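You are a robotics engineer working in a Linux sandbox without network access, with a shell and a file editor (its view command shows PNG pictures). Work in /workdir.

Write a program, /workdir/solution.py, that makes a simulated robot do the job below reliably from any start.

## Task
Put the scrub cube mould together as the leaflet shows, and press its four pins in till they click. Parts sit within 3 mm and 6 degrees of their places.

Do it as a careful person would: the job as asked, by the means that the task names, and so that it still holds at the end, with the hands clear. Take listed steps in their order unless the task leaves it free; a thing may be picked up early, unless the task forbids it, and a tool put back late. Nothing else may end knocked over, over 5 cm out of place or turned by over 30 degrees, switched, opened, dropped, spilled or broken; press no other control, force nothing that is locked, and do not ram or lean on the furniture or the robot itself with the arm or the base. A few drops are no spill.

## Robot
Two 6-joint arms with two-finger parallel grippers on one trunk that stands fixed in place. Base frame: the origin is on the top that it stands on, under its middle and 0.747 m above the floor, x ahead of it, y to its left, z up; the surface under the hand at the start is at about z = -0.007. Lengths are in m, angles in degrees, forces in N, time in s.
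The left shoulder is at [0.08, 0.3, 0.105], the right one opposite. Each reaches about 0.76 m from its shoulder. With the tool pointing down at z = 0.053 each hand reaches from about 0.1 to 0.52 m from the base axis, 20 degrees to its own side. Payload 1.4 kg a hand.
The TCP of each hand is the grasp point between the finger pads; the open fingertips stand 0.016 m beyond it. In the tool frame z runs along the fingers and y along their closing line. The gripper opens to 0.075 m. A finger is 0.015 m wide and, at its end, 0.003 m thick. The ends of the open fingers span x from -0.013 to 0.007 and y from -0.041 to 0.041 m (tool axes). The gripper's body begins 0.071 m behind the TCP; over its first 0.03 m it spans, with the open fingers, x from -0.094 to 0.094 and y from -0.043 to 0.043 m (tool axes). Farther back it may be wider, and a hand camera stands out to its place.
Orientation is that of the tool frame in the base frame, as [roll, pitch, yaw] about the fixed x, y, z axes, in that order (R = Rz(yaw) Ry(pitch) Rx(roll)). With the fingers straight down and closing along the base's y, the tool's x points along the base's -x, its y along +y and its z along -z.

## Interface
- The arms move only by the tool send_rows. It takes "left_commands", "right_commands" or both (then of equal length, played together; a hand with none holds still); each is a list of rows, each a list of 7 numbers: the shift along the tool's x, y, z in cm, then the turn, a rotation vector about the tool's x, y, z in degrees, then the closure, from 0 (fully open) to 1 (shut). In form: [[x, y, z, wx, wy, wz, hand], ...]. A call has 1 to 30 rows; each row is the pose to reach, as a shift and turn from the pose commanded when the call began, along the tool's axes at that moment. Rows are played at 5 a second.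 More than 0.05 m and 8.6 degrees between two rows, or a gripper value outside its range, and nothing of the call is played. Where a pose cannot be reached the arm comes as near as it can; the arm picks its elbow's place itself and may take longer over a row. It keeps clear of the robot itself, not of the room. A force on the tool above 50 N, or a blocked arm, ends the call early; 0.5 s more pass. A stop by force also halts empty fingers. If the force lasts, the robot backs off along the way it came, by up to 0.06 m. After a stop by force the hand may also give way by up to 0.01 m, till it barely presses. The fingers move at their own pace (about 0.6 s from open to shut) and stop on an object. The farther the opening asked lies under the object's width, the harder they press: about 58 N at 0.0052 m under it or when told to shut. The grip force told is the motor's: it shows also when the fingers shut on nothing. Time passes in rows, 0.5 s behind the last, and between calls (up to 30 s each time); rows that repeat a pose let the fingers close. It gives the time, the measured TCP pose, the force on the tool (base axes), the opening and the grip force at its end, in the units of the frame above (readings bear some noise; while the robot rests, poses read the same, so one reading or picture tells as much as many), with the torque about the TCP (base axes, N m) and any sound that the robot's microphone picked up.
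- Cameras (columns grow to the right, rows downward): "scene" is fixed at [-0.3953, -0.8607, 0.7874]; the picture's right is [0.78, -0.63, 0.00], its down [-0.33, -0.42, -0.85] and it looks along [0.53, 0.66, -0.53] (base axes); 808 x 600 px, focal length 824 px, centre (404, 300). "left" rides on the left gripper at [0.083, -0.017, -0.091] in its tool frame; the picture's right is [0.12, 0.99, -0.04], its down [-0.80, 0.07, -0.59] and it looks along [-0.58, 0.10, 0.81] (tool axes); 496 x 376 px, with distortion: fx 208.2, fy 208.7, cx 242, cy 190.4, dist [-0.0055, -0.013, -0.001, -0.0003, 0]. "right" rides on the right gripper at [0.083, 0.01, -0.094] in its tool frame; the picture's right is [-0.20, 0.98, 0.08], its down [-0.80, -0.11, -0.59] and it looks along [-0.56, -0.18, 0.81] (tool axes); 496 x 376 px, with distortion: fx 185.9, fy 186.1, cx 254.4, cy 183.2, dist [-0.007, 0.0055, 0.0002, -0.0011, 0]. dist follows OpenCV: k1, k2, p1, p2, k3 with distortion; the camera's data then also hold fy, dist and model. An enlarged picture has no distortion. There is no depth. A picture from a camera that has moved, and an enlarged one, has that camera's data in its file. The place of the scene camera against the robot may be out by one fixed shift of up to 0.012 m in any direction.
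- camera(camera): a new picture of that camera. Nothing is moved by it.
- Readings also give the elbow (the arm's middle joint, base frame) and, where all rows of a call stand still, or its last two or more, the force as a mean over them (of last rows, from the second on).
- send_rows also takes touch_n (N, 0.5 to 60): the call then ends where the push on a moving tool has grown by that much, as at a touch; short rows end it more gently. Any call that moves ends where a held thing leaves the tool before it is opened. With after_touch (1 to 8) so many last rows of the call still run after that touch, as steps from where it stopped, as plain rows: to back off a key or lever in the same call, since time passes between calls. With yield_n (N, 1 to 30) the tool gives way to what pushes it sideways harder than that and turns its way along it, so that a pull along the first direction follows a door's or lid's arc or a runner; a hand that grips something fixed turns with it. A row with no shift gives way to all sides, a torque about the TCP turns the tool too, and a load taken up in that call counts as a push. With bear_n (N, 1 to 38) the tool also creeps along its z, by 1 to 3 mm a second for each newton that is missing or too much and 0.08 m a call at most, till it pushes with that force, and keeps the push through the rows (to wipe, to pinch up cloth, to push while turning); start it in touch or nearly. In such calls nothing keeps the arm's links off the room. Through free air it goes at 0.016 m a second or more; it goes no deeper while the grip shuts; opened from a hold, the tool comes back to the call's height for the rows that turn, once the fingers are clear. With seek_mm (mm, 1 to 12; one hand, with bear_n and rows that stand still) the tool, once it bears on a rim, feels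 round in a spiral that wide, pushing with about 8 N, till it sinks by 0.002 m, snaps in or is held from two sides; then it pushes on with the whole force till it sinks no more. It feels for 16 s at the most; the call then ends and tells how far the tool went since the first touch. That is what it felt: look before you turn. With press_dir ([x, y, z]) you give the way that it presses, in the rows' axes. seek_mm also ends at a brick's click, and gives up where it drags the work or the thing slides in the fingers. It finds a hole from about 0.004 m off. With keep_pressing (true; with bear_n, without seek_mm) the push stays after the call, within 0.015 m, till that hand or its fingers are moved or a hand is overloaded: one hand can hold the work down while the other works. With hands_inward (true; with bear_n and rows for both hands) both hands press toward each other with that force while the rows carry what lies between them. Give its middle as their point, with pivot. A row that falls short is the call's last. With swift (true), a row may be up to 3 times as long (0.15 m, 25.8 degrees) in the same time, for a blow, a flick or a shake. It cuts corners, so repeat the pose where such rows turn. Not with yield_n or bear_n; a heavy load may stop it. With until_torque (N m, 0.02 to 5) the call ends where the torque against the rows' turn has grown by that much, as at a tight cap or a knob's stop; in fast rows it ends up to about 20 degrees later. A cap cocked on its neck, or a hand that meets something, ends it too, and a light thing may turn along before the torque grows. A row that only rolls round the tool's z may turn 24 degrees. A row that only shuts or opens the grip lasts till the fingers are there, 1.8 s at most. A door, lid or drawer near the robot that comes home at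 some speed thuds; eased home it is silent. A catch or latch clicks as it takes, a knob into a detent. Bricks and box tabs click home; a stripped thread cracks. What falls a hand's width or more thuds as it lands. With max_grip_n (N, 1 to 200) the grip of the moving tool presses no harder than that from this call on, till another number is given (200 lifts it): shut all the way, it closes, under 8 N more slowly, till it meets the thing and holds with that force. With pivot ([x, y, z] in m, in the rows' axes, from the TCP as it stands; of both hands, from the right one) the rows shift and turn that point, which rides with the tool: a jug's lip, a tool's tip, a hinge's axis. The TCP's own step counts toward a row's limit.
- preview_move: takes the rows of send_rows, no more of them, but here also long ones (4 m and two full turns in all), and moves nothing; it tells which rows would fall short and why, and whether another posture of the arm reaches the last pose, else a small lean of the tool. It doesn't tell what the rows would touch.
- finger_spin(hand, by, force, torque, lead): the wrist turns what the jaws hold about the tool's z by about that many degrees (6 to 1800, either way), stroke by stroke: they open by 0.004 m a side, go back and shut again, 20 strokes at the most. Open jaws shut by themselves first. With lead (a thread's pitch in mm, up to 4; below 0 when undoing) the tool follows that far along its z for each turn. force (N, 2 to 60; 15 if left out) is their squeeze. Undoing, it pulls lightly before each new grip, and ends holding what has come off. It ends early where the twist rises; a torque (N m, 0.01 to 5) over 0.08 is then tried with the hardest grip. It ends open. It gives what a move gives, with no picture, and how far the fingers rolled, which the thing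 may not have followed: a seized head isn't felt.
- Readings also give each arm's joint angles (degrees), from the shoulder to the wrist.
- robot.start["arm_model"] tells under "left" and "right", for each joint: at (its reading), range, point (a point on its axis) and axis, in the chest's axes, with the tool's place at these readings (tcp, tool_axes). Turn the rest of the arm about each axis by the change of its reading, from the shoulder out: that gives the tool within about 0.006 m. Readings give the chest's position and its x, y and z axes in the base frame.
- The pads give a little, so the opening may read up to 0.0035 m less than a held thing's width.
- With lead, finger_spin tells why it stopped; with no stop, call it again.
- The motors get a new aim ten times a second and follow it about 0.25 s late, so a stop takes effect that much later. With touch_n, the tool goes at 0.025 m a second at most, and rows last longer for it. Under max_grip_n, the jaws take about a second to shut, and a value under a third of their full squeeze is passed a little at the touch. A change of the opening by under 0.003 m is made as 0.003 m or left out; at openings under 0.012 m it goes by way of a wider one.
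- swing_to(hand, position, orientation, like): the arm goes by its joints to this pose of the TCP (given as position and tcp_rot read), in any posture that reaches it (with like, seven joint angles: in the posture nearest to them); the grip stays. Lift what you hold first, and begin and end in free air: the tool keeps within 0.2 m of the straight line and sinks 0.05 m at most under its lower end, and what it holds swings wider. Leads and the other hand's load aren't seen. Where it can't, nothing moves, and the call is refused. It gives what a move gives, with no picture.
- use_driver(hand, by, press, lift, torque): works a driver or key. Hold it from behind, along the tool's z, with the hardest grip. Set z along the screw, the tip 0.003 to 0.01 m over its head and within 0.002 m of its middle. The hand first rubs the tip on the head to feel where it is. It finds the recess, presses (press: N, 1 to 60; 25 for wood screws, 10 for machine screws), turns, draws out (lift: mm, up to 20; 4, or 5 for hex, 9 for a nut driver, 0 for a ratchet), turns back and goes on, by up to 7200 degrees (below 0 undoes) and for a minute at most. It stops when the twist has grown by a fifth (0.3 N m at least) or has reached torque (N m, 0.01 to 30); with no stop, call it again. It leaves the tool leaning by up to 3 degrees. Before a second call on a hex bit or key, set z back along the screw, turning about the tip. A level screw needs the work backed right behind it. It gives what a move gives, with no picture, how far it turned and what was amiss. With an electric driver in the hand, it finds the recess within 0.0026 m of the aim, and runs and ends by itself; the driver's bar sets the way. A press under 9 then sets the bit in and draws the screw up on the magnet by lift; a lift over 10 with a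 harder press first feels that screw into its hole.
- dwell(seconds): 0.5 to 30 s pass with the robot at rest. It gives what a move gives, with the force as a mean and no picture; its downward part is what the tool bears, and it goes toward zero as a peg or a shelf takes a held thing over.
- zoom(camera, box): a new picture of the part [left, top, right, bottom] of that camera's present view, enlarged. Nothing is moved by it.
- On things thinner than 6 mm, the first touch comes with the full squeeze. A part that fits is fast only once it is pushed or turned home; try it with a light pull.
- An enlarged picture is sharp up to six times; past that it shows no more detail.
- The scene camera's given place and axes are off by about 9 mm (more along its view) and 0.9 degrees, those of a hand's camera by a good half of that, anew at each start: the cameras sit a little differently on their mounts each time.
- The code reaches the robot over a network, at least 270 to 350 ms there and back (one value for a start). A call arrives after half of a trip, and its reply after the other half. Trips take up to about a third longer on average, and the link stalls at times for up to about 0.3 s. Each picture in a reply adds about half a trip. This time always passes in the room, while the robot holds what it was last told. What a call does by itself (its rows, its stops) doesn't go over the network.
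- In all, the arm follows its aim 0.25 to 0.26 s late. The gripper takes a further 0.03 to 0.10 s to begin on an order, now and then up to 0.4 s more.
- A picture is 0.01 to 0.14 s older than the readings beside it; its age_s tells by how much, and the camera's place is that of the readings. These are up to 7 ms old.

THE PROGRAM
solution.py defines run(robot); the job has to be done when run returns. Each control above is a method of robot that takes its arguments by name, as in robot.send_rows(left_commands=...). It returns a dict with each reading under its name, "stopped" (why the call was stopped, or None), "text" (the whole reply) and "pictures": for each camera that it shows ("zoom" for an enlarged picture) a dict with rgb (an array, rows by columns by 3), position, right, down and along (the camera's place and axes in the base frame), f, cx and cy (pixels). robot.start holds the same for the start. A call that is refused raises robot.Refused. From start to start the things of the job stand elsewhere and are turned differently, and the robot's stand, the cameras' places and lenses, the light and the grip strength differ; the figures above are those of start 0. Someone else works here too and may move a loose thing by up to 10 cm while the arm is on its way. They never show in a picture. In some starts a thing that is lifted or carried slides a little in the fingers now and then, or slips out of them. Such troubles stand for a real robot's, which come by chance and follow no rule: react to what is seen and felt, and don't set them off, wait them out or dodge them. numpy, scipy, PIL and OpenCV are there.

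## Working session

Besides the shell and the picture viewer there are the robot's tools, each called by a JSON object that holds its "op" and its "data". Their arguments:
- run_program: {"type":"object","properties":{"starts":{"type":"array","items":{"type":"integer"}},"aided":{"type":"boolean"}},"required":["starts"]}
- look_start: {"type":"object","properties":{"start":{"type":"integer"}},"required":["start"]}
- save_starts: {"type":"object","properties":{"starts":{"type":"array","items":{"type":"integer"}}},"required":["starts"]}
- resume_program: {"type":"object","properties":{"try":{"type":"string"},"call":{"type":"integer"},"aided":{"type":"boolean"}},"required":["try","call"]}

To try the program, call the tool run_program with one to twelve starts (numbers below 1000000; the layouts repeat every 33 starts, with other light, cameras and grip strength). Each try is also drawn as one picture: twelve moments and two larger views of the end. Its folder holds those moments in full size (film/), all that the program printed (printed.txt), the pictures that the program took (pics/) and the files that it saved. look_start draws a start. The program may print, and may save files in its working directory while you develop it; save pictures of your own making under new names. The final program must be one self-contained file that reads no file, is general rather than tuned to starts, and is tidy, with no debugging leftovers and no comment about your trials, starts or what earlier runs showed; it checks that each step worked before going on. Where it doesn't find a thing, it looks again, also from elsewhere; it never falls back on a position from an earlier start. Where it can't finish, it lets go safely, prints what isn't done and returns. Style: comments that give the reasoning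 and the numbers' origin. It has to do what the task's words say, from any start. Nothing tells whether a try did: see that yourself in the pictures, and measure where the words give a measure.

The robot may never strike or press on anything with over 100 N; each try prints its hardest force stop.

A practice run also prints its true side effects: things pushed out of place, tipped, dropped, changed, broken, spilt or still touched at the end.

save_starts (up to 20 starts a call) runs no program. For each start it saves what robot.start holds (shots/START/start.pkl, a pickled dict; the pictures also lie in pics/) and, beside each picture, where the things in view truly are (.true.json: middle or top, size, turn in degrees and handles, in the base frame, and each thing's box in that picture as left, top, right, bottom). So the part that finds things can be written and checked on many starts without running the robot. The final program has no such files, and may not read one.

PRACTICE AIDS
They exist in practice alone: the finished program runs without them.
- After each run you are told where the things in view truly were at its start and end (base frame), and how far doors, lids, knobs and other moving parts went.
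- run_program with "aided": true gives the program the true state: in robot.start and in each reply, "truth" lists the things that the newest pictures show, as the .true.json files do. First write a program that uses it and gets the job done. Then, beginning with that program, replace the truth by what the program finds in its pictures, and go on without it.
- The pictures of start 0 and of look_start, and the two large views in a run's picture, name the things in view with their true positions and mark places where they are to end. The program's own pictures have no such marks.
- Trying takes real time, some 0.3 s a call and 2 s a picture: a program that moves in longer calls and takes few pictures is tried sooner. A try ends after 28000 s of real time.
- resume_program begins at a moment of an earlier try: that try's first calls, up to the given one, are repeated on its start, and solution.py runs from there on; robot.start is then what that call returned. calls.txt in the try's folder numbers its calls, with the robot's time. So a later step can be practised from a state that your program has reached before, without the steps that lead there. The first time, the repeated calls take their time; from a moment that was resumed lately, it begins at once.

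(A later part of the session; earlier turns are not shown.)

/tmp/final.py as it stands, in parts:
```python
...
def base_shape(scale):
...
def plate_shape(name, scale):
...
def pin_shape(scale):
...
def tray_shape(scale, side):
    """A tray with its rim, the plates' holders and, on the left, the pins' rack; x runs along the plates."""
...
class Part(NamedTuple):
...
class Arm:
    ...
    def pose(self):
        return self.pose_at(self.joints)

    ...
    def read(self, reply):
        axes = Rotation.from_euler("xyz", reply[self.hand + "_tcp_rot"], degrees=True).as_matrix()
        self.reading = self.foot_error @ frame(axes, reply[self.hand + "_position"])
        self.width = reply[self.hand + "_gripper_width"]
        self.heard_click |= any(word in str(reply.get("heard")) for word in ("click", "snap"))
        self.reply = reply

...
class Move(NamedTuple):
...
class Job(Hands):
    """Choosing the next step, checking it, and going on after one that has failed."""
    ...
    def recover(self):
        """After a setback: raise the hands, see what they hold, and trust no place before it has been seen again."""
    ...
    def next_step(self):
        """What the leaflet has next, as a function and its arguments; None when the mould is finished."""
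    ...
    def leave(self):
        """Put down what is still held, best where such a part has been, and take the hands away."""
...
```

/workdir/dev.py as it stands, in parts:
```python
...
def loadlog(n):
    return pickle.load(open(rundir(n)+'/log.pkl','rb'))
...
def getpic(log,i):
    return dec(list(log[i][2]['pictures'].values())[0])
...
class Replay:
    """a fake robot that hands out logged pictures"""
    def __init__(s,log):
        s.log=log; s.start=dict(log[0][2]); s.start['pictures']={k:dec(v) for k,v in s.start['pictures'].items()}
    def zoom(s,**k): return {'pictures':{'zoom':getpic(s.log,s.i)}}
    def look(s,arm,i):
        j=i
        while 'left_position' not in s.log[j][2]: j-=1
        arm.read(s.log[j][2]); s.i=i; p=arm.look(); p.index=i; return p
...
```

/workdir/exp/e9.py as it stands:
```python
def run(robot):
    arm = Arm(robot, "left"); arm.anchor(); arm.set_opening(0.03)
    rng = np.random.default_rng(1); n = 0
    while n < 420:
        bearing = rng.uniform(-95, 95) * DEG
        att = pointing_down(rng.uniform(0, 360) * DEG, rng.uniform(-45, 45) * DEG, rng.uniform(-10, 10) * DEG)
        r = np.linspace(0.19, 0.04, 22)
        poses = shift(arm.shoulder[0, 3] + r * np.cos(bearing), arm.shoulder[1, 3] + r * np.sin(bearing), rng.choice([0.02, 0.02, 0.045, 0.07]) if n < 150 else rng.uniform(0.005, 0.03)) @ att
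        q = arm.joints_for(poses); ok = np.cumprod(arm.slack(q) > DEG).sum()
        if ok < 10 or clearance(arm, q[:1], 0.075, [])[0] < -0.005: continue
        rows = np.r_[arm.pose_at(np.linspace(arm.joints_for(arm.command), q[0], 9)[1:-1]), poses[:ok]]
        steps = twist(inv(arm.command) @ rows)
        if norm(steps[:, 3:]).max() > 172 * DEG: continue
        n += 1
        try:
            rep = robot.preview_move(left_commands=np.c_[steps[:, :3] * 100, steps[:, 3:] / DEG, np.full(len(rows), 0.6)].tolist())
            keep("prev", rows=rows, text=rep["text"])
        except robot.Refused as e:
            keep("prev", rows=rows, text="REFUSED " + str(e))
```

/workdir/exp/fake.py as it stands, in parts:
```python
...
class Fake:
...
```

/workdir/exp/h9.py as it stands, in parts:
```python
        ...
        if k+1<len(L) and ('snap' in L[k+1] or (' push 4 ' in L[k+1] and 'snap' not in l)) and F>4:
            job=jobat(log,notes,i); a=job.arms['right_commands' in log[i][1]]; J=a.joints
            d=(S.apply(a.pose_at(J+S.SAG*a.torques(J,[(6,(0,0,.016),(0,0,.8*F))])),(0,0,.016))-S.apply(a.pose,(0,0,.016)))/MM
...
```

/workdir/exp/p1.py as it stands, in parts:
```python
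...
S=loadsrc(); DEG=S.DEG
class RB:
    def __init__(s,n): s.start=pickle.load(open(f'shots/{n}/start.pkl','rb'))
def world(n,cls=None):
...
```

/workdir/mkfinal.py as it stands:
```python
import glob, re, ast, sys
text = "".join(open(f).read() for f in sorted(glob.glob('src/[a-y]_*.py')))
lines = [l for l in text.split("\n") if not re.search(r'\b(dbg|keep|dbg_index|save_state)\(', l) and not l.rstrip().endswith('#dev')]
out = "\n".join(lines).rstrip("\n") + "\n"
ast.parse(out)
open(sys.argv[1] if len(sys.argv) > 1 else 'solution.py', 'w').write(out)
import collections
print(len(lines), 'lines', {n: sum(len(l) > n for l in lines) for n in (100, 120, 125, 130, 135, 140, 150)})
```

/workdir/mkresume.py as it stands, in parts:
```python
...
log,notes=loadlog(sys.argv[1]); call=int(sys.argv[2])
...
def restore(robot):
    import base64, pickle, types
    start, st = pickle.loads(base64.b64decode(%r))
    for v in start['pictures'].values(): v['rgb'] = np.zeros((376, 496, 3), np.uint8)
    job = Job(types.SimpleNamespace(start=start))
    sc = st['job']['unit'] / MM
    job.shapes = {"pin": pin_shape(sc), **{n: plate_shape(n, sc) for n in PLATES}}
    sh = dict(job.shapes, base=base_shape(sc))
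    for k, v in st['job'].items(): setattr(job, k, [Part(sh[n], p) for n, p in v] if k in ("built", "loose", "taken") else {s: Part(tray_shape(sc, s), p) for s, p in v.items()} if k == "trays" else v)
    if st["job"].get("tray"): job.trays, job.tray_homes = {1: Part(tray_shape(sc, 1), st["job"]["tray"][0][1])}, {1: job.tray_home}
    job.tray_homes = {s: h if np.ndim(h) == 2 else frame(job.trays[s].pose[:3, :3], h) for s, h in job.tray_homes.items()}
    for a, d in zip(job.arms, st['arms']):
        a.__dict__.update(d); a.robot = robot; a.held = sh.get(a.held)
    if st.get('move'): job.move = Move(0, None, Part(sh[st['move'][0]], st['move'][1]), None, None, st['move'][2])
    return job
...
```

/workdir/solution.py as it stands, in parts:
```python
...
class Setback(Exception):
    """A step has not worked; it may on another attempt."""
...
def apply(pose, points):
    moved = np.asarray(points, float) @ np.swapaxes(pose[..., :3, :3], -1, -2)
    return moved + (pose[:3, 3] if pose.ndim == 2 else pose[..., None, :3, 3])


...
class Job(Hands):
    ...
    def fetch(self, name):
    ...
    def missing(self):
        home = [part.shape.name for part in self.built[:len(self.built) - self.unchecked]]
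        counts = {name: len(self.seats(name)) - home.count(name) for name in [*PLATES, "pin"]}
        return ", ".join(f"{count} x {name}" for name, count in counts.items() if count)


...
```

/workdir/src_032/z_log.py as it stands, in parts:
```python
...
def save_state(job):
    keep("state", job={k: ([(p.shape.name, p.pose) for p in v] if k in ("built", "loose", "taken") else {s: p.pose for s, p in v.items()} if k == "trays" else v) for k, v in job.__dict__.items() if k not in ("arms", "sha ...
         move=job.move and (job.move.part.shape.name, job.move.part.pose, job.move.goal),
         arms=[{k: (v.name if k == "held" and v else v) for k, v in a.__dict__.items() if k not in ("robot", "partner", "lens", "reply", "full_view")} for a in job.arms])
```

```bash
cd /workdir && sed -i 's/if k not in ("arms", "shapes", "move")}/if k not in ("arms", "shapes", "move", "robot", "mishaps")}/' src/z_log.py && sed -i 's/^class RB:/class RB:\n    class Refused(Exception): pass/' exp/p1.py && sed -i 's/^    """a fake robot that hands out logged pictures"""/&\n    class Refused(Exception): pass/' dev.py && sed -i 's/Job(types.SimpleNamespace(start=start))/Job(types.SimpleNamespace(start=start, Refused=robot.Refused)); job.robot = robot/' mkresume.py && cat > exp/equiv.py <<'EOF'
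"""old and new final build, one step each from logged states, must make the same calls"""
import sys,types,copy,time; sys.path.insert(0,'.')
from dev import *
def load(p):
    m=types.ModuleType('m'); exec(compile(open(p).read(),p,'exec'),m.__dict__); return m
NEW='/tmp/final.py'
seen=set(); mon=sys.monitoring; mon.use_tool_id(1,'c')
def line(code,n):
    if code.co_filename==NEW: seen.add(n)
    return mon.DISABLE
mon.register_callback(1,mon.events.LINE,line); mon.set_events(1,mon.events.LINE)
A,B=load('/tmp/final_before.py'),load(NEW)
class End(BaseException): pass
class R(Replay):
    def __init__(s,log,i): super().__init__(log); s.i=i; s.z=i; s.calls=[]
    def zoom(s,**k):
        s.calls.append(np.array(k['box'],float)); s.z+=1
        while s.z<len(s.log) and s.log[s.z][0]!='zoom': s.z+=1
        if s.z>=len(s.log) or len(s.calls)>120: raise End
        s.i=s.z; return dict(s.log[s.z][2],pictures={'zoom':getpic(s.log,s.z)})
    def send_rows(s,**k):
        s.calls.append(np.array(k.get('left_commands',k.get('right_commands',0)),float))
        if s.i+1<len(s.log) and 'left_position' in s.log[s.i+1][2]: s.i+=1
        j=s.i
        while 'left_position' not in s.log[j][2]: j-=1
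        return dict({'stopped':None,'text':''},**s.log[j][2])
    swing_to=dwell=send_rows
def jobat(S,log,st,call):
    st=copy.deepcopy(st); rb=R(log,call); job=S.Job(rb); job.__dict__.update(st['job']); sc=job.unit/.001
    job.shapes={'pin':S.pin_shape(sc),**{n:S.plate_shape(n,sc) for n in S.PLATES}}; sh=dict(job.shapes,base=S.base_shape(sc))
    job.trays={s:S.Part(S.tray_shape(sc,s),p) for s,p in ({1:job.tray[0][1]} if getattr(job,'tray',0) else job.trays).items()}; job.tray_homes={s:(job.tray_homes[s] if np.ndim(job.tray_homes.get(s))==2 else p.pose.copy()) for s,p in job.trays.items()}
    for k in('built','loose','taken'): setattr(job,k,[S.Part(sh[n],p) for n,p in getattr(job,k)])
    for a,d in zip(job.arms,st['arms']): a.__dict__.update(d); a.held=a.held and sh[a.held]
    if st.get('move'): job.move=S.Move(0,None,S.Part(sh[st['move'][0]],st['move'][1]),np.eye(4),None,st['move'][2])
    return job,rb
for arg in sys.argv[2:]:
    run,a,b=arg.split(':'); log,notes=loadlog('runs/'+run)
    for call,_,st in [n for n in notes if n[1]=='state' and int(a)<=n[0]<=int(b)]:
        res=[]; t0=time.time()
        for S in (A,B):
            job,rb=jobat(S,log,st,call); step=job.next_step(); out='ok'
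            try:
                if step: step[0](*step[1:])
                else: job.recover(); job.leave()
            except (S.Setback,End) as e: out=repr(e)
            res.append((out,rb.calls,[p.pose for p in job.loose+job.built]))
        same=res[0][0]==res[1][0] and all(len(x)==len(y) and all(p.shape==q.shape and np.allclose(p,q,atol=1e-6) for p,q in zip(x,y)) for x,y in zip(res[0][1:],res[1][1:]))
        print(run,call,step and step[0].__name__,'same' if same else 'DIFFERENT',len(res[1][1]),res[1][0][:50],'%.0fs'%(time.time()-t0),flush=True)
pickle.dump(seen,open(sys.argv[1],'wb'))
EOF
grep -n -E "OFFER|fallen|SETBACK" runs/025_start11/printed.txt runs/025_start16/printed.txt | cut -c1-120; grep -E "SHOVE|LAY" runs/032_start100/printed.txt | cut -c1-60 | head -5; grep -E "^\[[0-9]{2}\] (MOVE pin|LAY)" runs/03[12]_*/printed.txt | cut -c1-90
```

```text
runs/025_start11/printed.txt:21:[60] SETBACK the side wall has slipped out of the fingers
runs/025_start11/printed.txt:36:[86]   fallen side wall 0.92 [343.05 227.58   9.69] [ 0.01 -0.93 -0.35]
runs/025_start11/printed.txt:90:[159]   fallen side wall 0.91 [239.16 235.1    9.99] [-0.   -0.94 -0.35]
runs/025_start11/printed.txt:112:[200]   fallen side wall 0.93 [219.69 236.65   9.18] [-0.   -0.94 -0.35]
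runs/025_start11/printed.txt:123:[214] OFFER [200.39   4.96 113.44] 151 [ 37.1   -5.55 128.53  41.49  26.09  18.68]
runs/025_start11/printed.txt:124:[219]   fallen side wall 0.86 [224.17 -92.04 108.95] [ 0.73  0.21 -0.65]
runs/025_start11/printed.txt:125:[219] SETBACK no arm can take the side wall from where it is
runs/025_start11/printed.txt:127:[234] OFFER [200.22 -98.41 107.32] 135 [ 49.67  19.69 100.65  49.7   26.15  11.02]
runs/025_start11/printed.txt:128:[239]   fallen side wall 0.81 [211.29 -82.34 117.66] [-0.13 -0.35  0.93]
runs/025_start11/printed.txt:141:[255] SETBACK the mould isn't where it was
runs/025_start11/printed.txt:148:[271] SETBACK the mould isn't where it was
runs/025_start11/printed.txt:155:[287] SETBACK the mould isn't where it was
runs/025_start11/printed.txt:161:[298] SETBACK the side wall can't be put down as it is held
runs/025_start11/printed.txt:166:[306] SETBACK the side wall can't be put down as it is held
runs/025_start11/printed.txt:171:[314] SETBACK the side wall can't be put down as it is held
runs/025_start11/printed.txt:176:[322] SETBACK the side wall can't be put down as it is held
runs/025_start11/printed.txt:181:[330] SETBACK the side wall can't be put down as it is held
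runs/025_start16/printed.txt:103:[136] SETBACK the long divider has slipped out of the fingers
runs/025_start16/printed.txt:111:[162]   fallen long divider 0.99 [319.84 188.99   7.91] [ 0.01 -1.    0.02]
runs/025_start16/printed.txt:119:[172] OFFER [ 201.93 -149.1   107.53] -180 [ 75.32   1.16 132.91 -17.51  75.9  -96.28]
runs/025_start16/printed.txt:120:[177]   fallen long divider 0.87 [ 199.31 -145.1    99.45] [-0.04  0.45  0.89]
runs/025_start16/printed.txt:220:[261] SETBACK the long divider isn't to be seen in its place
runs/025_start16/printed.txt:234:[295]   fallen long divider 0.87 [295.4   46.45   1.38] [-0.06  0.01  1.  ]
runs/025_start16/printed.txt:368:[428] SETBACK the cross divider has slipped out of the fingers
runs/025_start16/printed.txt:382:[459]   fallen cross divider 0.97 [252.92 -92.35 -10.02] [-0.02  1.    0.03]
runs/025_start16/printed.txt:391:[468] SETBACK the fingers haven't closed on the cross divider as they should
runs/025_start16/printed.txt:409:[504]   fallen cross divider 0.91 [ 165.39 -257.34   -4.06] [0.01 0.01 1.  ]
runs/025_start16/printed.txt:410:[511]   fallen cross divider 0.60
runs/025_start16/printed.txt:411:[520]   fallen cross divider 0.67 [ 164.38 -278.13    0.81] [-0.01  0.09  1.  ]
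runs/025_start16/printed.txt:440:[553] SETBACK the cross divider isn't where it was
runs/025_start16/printed.txt:452:[575] SETBACK the cross divider isn't where it was
runs/025_start16/printed.txt:461:[595]   fallen cross divider 0.60
runs/025_start16/printed.txt:464:[597] SETBACK the cross divider isn't where it was
runs/025_start16/printed.txt:480:[632]   fallen cross divider 0.94 [255.18 -91.56  -7.36] [-0.01  1.    0.02]
runs/025_start16/printed.txt:489:[642] OFFER [200.77  49.83 111.61] 180 [  62.33  -20.73  151.95  -13.25   64.32 -102.57
runs/025_start16/printed.txt:490:[646]   fallen cross divider 0.86 [200.95  48.77 110.93] [-0.01 -0.41  0.91]
[417] LAY [295.13 446.28   6.01] [-0.63  0.78  0.  ]
[571] LAY [295.13 446.28   6.01] [-0.63  0.78  0.  ]
[692] SHOVE pin left -24.1 [203.37 339.79  16.14] [204.82 39
[720] SHOVE pin left -25.4 [208.33 357.91  14.81] [218.21 41
[738] SHOVE pin left -25.9 [208.58 358.09  13.85] [218.5  41
runs/031_start24/printed.txt:[73] MOVE pin left -12.9 [175.57 502.99  45.76] lean 50 w 19 
runs/031_start24/printed.txt:[82] LAY [351.28 667.97   8.8 ] [-0.87  0.5   0.  ]
runs/031_start90/printed.txt:[67] MOVE pin left -11.9 [176.76 502.94  45.45] lean 50 w 19 
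runs/031_start90/printed.txt:[80] LAY [261.63 659.1    9.15] [-0.97 -0.26  0.  ]
runs/031_start96/printed.txt:[73] MOVE pin left -12.3 [143.26 545.96  32.82] lean 46 w 18 
runs/031_start96/printed.txt:[82] LAY [255.6  669.2   -0.44] [-0.99  0.17  0.  ]
runs/032_start103/printed.txt:[67] MOVE pin left -12.5 [216.93 329.49  42.92] lean 50 w 18
runs/032_start103/printed.txt:[79] LAY [357.97 517.93   7.25] [-0.66  0.76  0.  ]
```

```bash
cd /workdir && export OMP_NUM_THREADS=1 OPENBLAS_NUM_THREADS=1; (timeout 560 python3 exp/equiv.py /tmp/c1.pkl 032_start103:0:110 032_start100:400:720 032_start103:560:2000 > /tmp/q1.txt 2>&1 &) ; timeout 560 python3 exp/equiv.py /tmp/c2.pkl 025_start16:136:200 025_start16:465:470 > /tmp/q2.txt 2>&1; sleep 5; cat /tmp/q1.txt /tmp/q2.txt
```

```text
032_start103 0 set_up same 41 ok 14s
032_start103 41 fetch same 43 ok 46s
032_start103 78 deliver same 9 ok 8s
032_start103 87 fetch same 9 ok 3s
032_start103 96 deliver same 13 ok 1s
032_start103 109 bring_home same 2 ok 1s
025_start16 141 fetch same 45 Setback('the fingers have met something beside the 68s
025_start16 169 hand_over same 24 ok 15s
025_start16 190 deliver same 69 Setback("the long divider can't be made out betwee 28s
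```

```bash
cd /workdir && export OMP_NUM_THREADS=1 OPENBLAS_NUM_THREADS=1; timeout 500 python3 exp/equiv.py /tmp/c3.pkl 032_start103:500:2000 025_start11:290:306 025_start16:470:480 > /tmp/q3.txt 2>&1; while pgrep -f equiv.py >/dev/null; do sleep 3; done; cat /tmp/q1.txt /tmp/q3.txt
```

```text
032_start103 0 set_up same 41 ok 14s
032_start103 41 fetch same 43 ok 46s
032_start103 78 deliver same 9 ok 8s
032_start103 87 fetch same 9 ok 3s
032_start103 96 deliver same 13 ok 1s
032_start103 109 bring_home same 2 ok 1s
032_start100 406 fetch same 10 ok 64s
032_start100 416 deliver same 8 ok 5s
032_start100 424 fetch same 8 ok 2s
032_start100 432 deliver same 61 ok 25s
032_start100 491 bring_home same 23 Setback("the pin hasn't gone home") 3s
032_start100 522 bring_home same 22 ok 3s
032_start100 544 fetch same 26 ok 56s
032_start100 570 deliver same 9 ok 6s
032_start100 579 fetch same 9 ok 1s
032_start100 588 deliver same 34 ok 15s
032_start100 622 bring_home same 20 Setback("the pin hasn't gone home") 3s
032_start100 650 bring_home same 16 Setback('the right arm was stopped: stopped in row 2s
032_start100 677 bring_home same 5 ok 2s
032_start100 682 fetch same 33 ok 54s
032_start100 712 fetch same 26 Setback('the fingers have met something beside the 41s
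032_start103 577 fetch same 11 ok 25s
032_start103 588 deliver same 9 ok 5s
032_start103 597 fetch same 10 ok 1s
032_start103 607 deliver same 24 Setback("the pin can't be made out between the fin 25s
032_start103 630 bring_home same 20 ok 3s
032_start103 650 None same 9 End() 0s
032_start103 517 fetch same 8 ok 64s
032_start103 525 deliver same 9 ok 7s
032_start103 534 fetch same 8 ok 3s
032_start103 542 deliver same 16 ok 6s
032_start103 558 bring_home same 19 ok 7s
032_start103 577 fetch same 11 ok 24s
032_start103 588 deliver same 9 ok 5s
032_start103 597 fetch same 10 ok 2s
032_start103 607 deliver same 24 Setback("the pin can't be made out between the fin 23s
032_start103 630 bring_home same 20 ok 3s
032_start103 650 None same 9 End() 0s
Traceback (most recent call last):
  File "/workdir/exp/equiv.py", line 43, in <module>
    if step: step[0](*step[1:])
             ~~~~~~~^^^^^^^^^^^
  File "/tmp/final_before.py", line 2140, in deliver
    self.put_back(arm)
    ~~~~~~~~~~~~~^^^^^
  File "/tmp/final_before.py", line 1838, in put_back
    self.lay_down(arm, pose)
    ~~~~~~~~~~~~~^^^^^^^^^^^
  File "/tmp/final_before.py", line 1845, in lay_down
    goal = pose @ inv(self.glance_at_held(arm))
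                      ~~~~~~~~~~~~~~~~~~~^^^^^
  File "/tmp/final_before.py", line 1755, in glance_at_held
    return self.see_held(arm)
           ~~~~~~~~~~~~~^^^^^
  File "/tmp/final_before.py", line 1732, in see_held
    pose, share = fit([picture], members, arm.pose, (2, 0.3, 2, 0.2, 3 if shape.name == "pin" else 1, 0.3), reach, self.mould())
                  ~~~^^^^^^^^^^^^^^^^^^^^^^^^^^^^^^^^^^^^^^^^^^^^^^^^^^^^^^^^^^^^^^^^^^^^^^^^^^^^^^^^^^^^^^^^^^^^^^^^^^^^^^^^^^^
  File "/tmp/final_before.py", line 425, in fit
    reaches = [*np.geomspace(max(pixels, 3), 2.5, 2 + round(2 * math.log(max(pixels, 3) / 2.5))), 2.5]
                                                      ~~~~~^^^^^^^^^^^^^^^^^^^^^^^^^^^^^^^^^^^^
ValueError: cannot convert float NaN to integer
```

```bash
cd /workdir; python3 - <<'EOF'
import pickle,difflib,os
seen=set()
for f in ('/tmp/c1.pkl','/tmp/c2.pkl','/tmp/c3.pkl'):
    if os.path.exists(f): seen|=pickle.load(open(f,'rb'))
a=open('/tmp/final_before.py').read().split('\n'); b=open('/tmp/final.py').read().split('\n')
for tag,i1,i2,j1,j2 in difflib.SequenceMatcher(None,a,b,autojunk=False).get_opcodes():
    if tag in('replace','insert'):
        for j in range(j1,j2):
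            s=b[j].strip()
            if s and not s.startswith(('#','"""')) and j+1 not in seen: print(j+1,b[j])
EOF
```

```text
1417             bases = base_guesses(picture, self.built[0].shape, self.base[Z, 3])
1418             guesses = [self.base, *(facing(pose, self.base) for pose in bases)]
1894         x, y, yaw, roll = grid(np.arange(0.13, 0.35, 0.05), np.arange(-0.45, 0.46, 0.075),
1895                                range(0, 180, 45), (-90, 0, 90))
2158         its tip between the rack and the rim. It would topple off the tray, and might send others off the table."""
2275                     middle = part.pose @ inv(centred(part.shape).pose)
2276                     part = self.examine_plate(self.arm_for(part.pose[:3, 3]), part.shape, middle)
```

```bash
cd /workdir && cat > exp/giveup.py <<'EOF'
import sys; sys.path.insert(0,'exp')
from fake import *
S.dbg=lambda *a:None
for n,broken in ((3,False),(3,True),(14,True)):
    job,g=world(n,S.Job); rb=Fake(job.arms[0].robot.start); rb.arms={a.hand:a for a in job.arms}
    for a in job.arms: a.robot=rb; a.look=lambda *x:None
    job.refit=lambda arm,part,reach:part.pose.copy(); job.see_held=lambda arm,p=None:arm.hold; job.see_mould=lambda *a:None; job.known={*S.PLATES,'pin'}
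    rb.obj=job.shapes['side wall'].thickness; job.fetch('side wall')
    if broken:
        def no(arm): raise S.Setback('no')
        job.put_back=no
    lg=job.let_go
    def let_go(arm):
        print(n,broken,'released with foot %.1f mm above the table'%((S.apply(arm.pose@arm.hold,arm.held.points)[:,2].min()-job.table)*1000)); lg(arm)
    job.let_go=let_go
    job.leave(); print([a.held for a in job.arms],[np.abs(a.joints-S.PARKED).max().round(3) for a in job.arms],job.missing())
print(S.Job(RB(3)).missing())
EOF
python3 exp/giveup.py && python3 mkfinal.py && python3 lint.py solution.py | grep -v ' z$'; grep -nE 'dbg|keep\(|truth|open\(|pickle|print\(|#dev' solution.py; sed -n 2266,2280p solution.py; sed -n 1408,1424p solution.py; cp solution.py final_v1.py
```

```text
3 False released with foot 0.1 mm above the table
[None, None] [np.float64(0.0), np.float64(0.0)] 2 x side wall, 2 x long divider, 2 x end wall, 3 x cross divider, 4 x pin
3 True released with foot 19.4 mm above the table
[None, None] [np.float64(0.0), np.float64(0.0)] 2 x side wall, 2 x long divider, 2 x end wall, 3 x cross divider, 4 x pin
14 True released with foot 20.4 mm above the table
[None, None] [np.float64(0.0), np.float64(0.0)] 2 x side wall, 2 x long divider, 2 x end wall, 3 x cross divider, 4 x pin
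2 x side wall, 2 x long divider, 2 x end wall, 3 x cross divider, 4 x pin
2359 lines {100: 320, 120: 0, 125: 0, 130: 0, 135: 0, 140: 0, 150: 0}
unused merit {'postures'}
unused slant {'postures'}
unused globals {'run'}
unused attrs/methods {'run'}
853:    # The robot refuses a posture in which the arm would meet itself by its readings, whatever the truth.
2355:        print("Done: the mould is together and its four pins are home.")
2357:        print(f"Not done, as {setback}. Not in place: {job.missing()}.")
        self.survey({kind: len(self.open_seats(kind)) for kind in kinds})
        self.place_tray(tray_side(name))
        if LEFT not in self.trays:
            raise Setback("not all of the long plates are to be seen")
        for part in self.loose_parts(name):
            # One picture may show a fallen plate as a standing one, so where a grip has failed, two are taken.
            if any(same_place(part.pose, tool) for arm in self.arms for tool in arm.failures):
                self.forget(part)
                with contextlib.suppress(Setback):
                    middle = part.pose @ inv(centred(part.shape).pose)
                    part = self.examine_plate(self.arm_for(part.pose[:3, 3]), part.shape, middle)
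                self.loose.append(part)
        for kind in kinds:
            self.survey_fallen(kind, len(self.open_seats(kind)))
        if len(self.built) == 1:
        """Look where the mould is now."""
        x, y = self.base[:2, 3]
        for dx, dy in [(0, 0), (0, 0.08), (0, -0.08), (-0.06, 0), (0.06, 0)]:
            arm = min(self.arms, key=lambda arm: abs(arm.shoulder[Y, 3] - y - dy) + 0.3 * (arm.held is not None))
            try:
                self.view(arm, (x + dx, y + dy, self.table), (0.3, 0.33))
            except Setback:
                continue
            picture = arm.look()
            bases = base_guesses(picture, self.built[0].shape, self.base[Z, 3])
            guesses = [self.base, *(facing(pose, self.base) for pose in bases)]
            for shape, seat in [part for part in self.built if part.shape.name in PLATES][-1:]:
                plates = find_plates(picture, shape, (self.base @ seat)[Z, 3], [], 0)
                guesses += [facing(plate.pose, self.base @ seat) @ inv(seat) for _, plate in plates]
            fits = [fit([picture], self.built, guess, (8, 8, 3, 0.5, 0.5, 3), 8) for guess in guesses]
            pose, share = max(fits, key=lambda result: result[1])
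            if share > 0.65:
```

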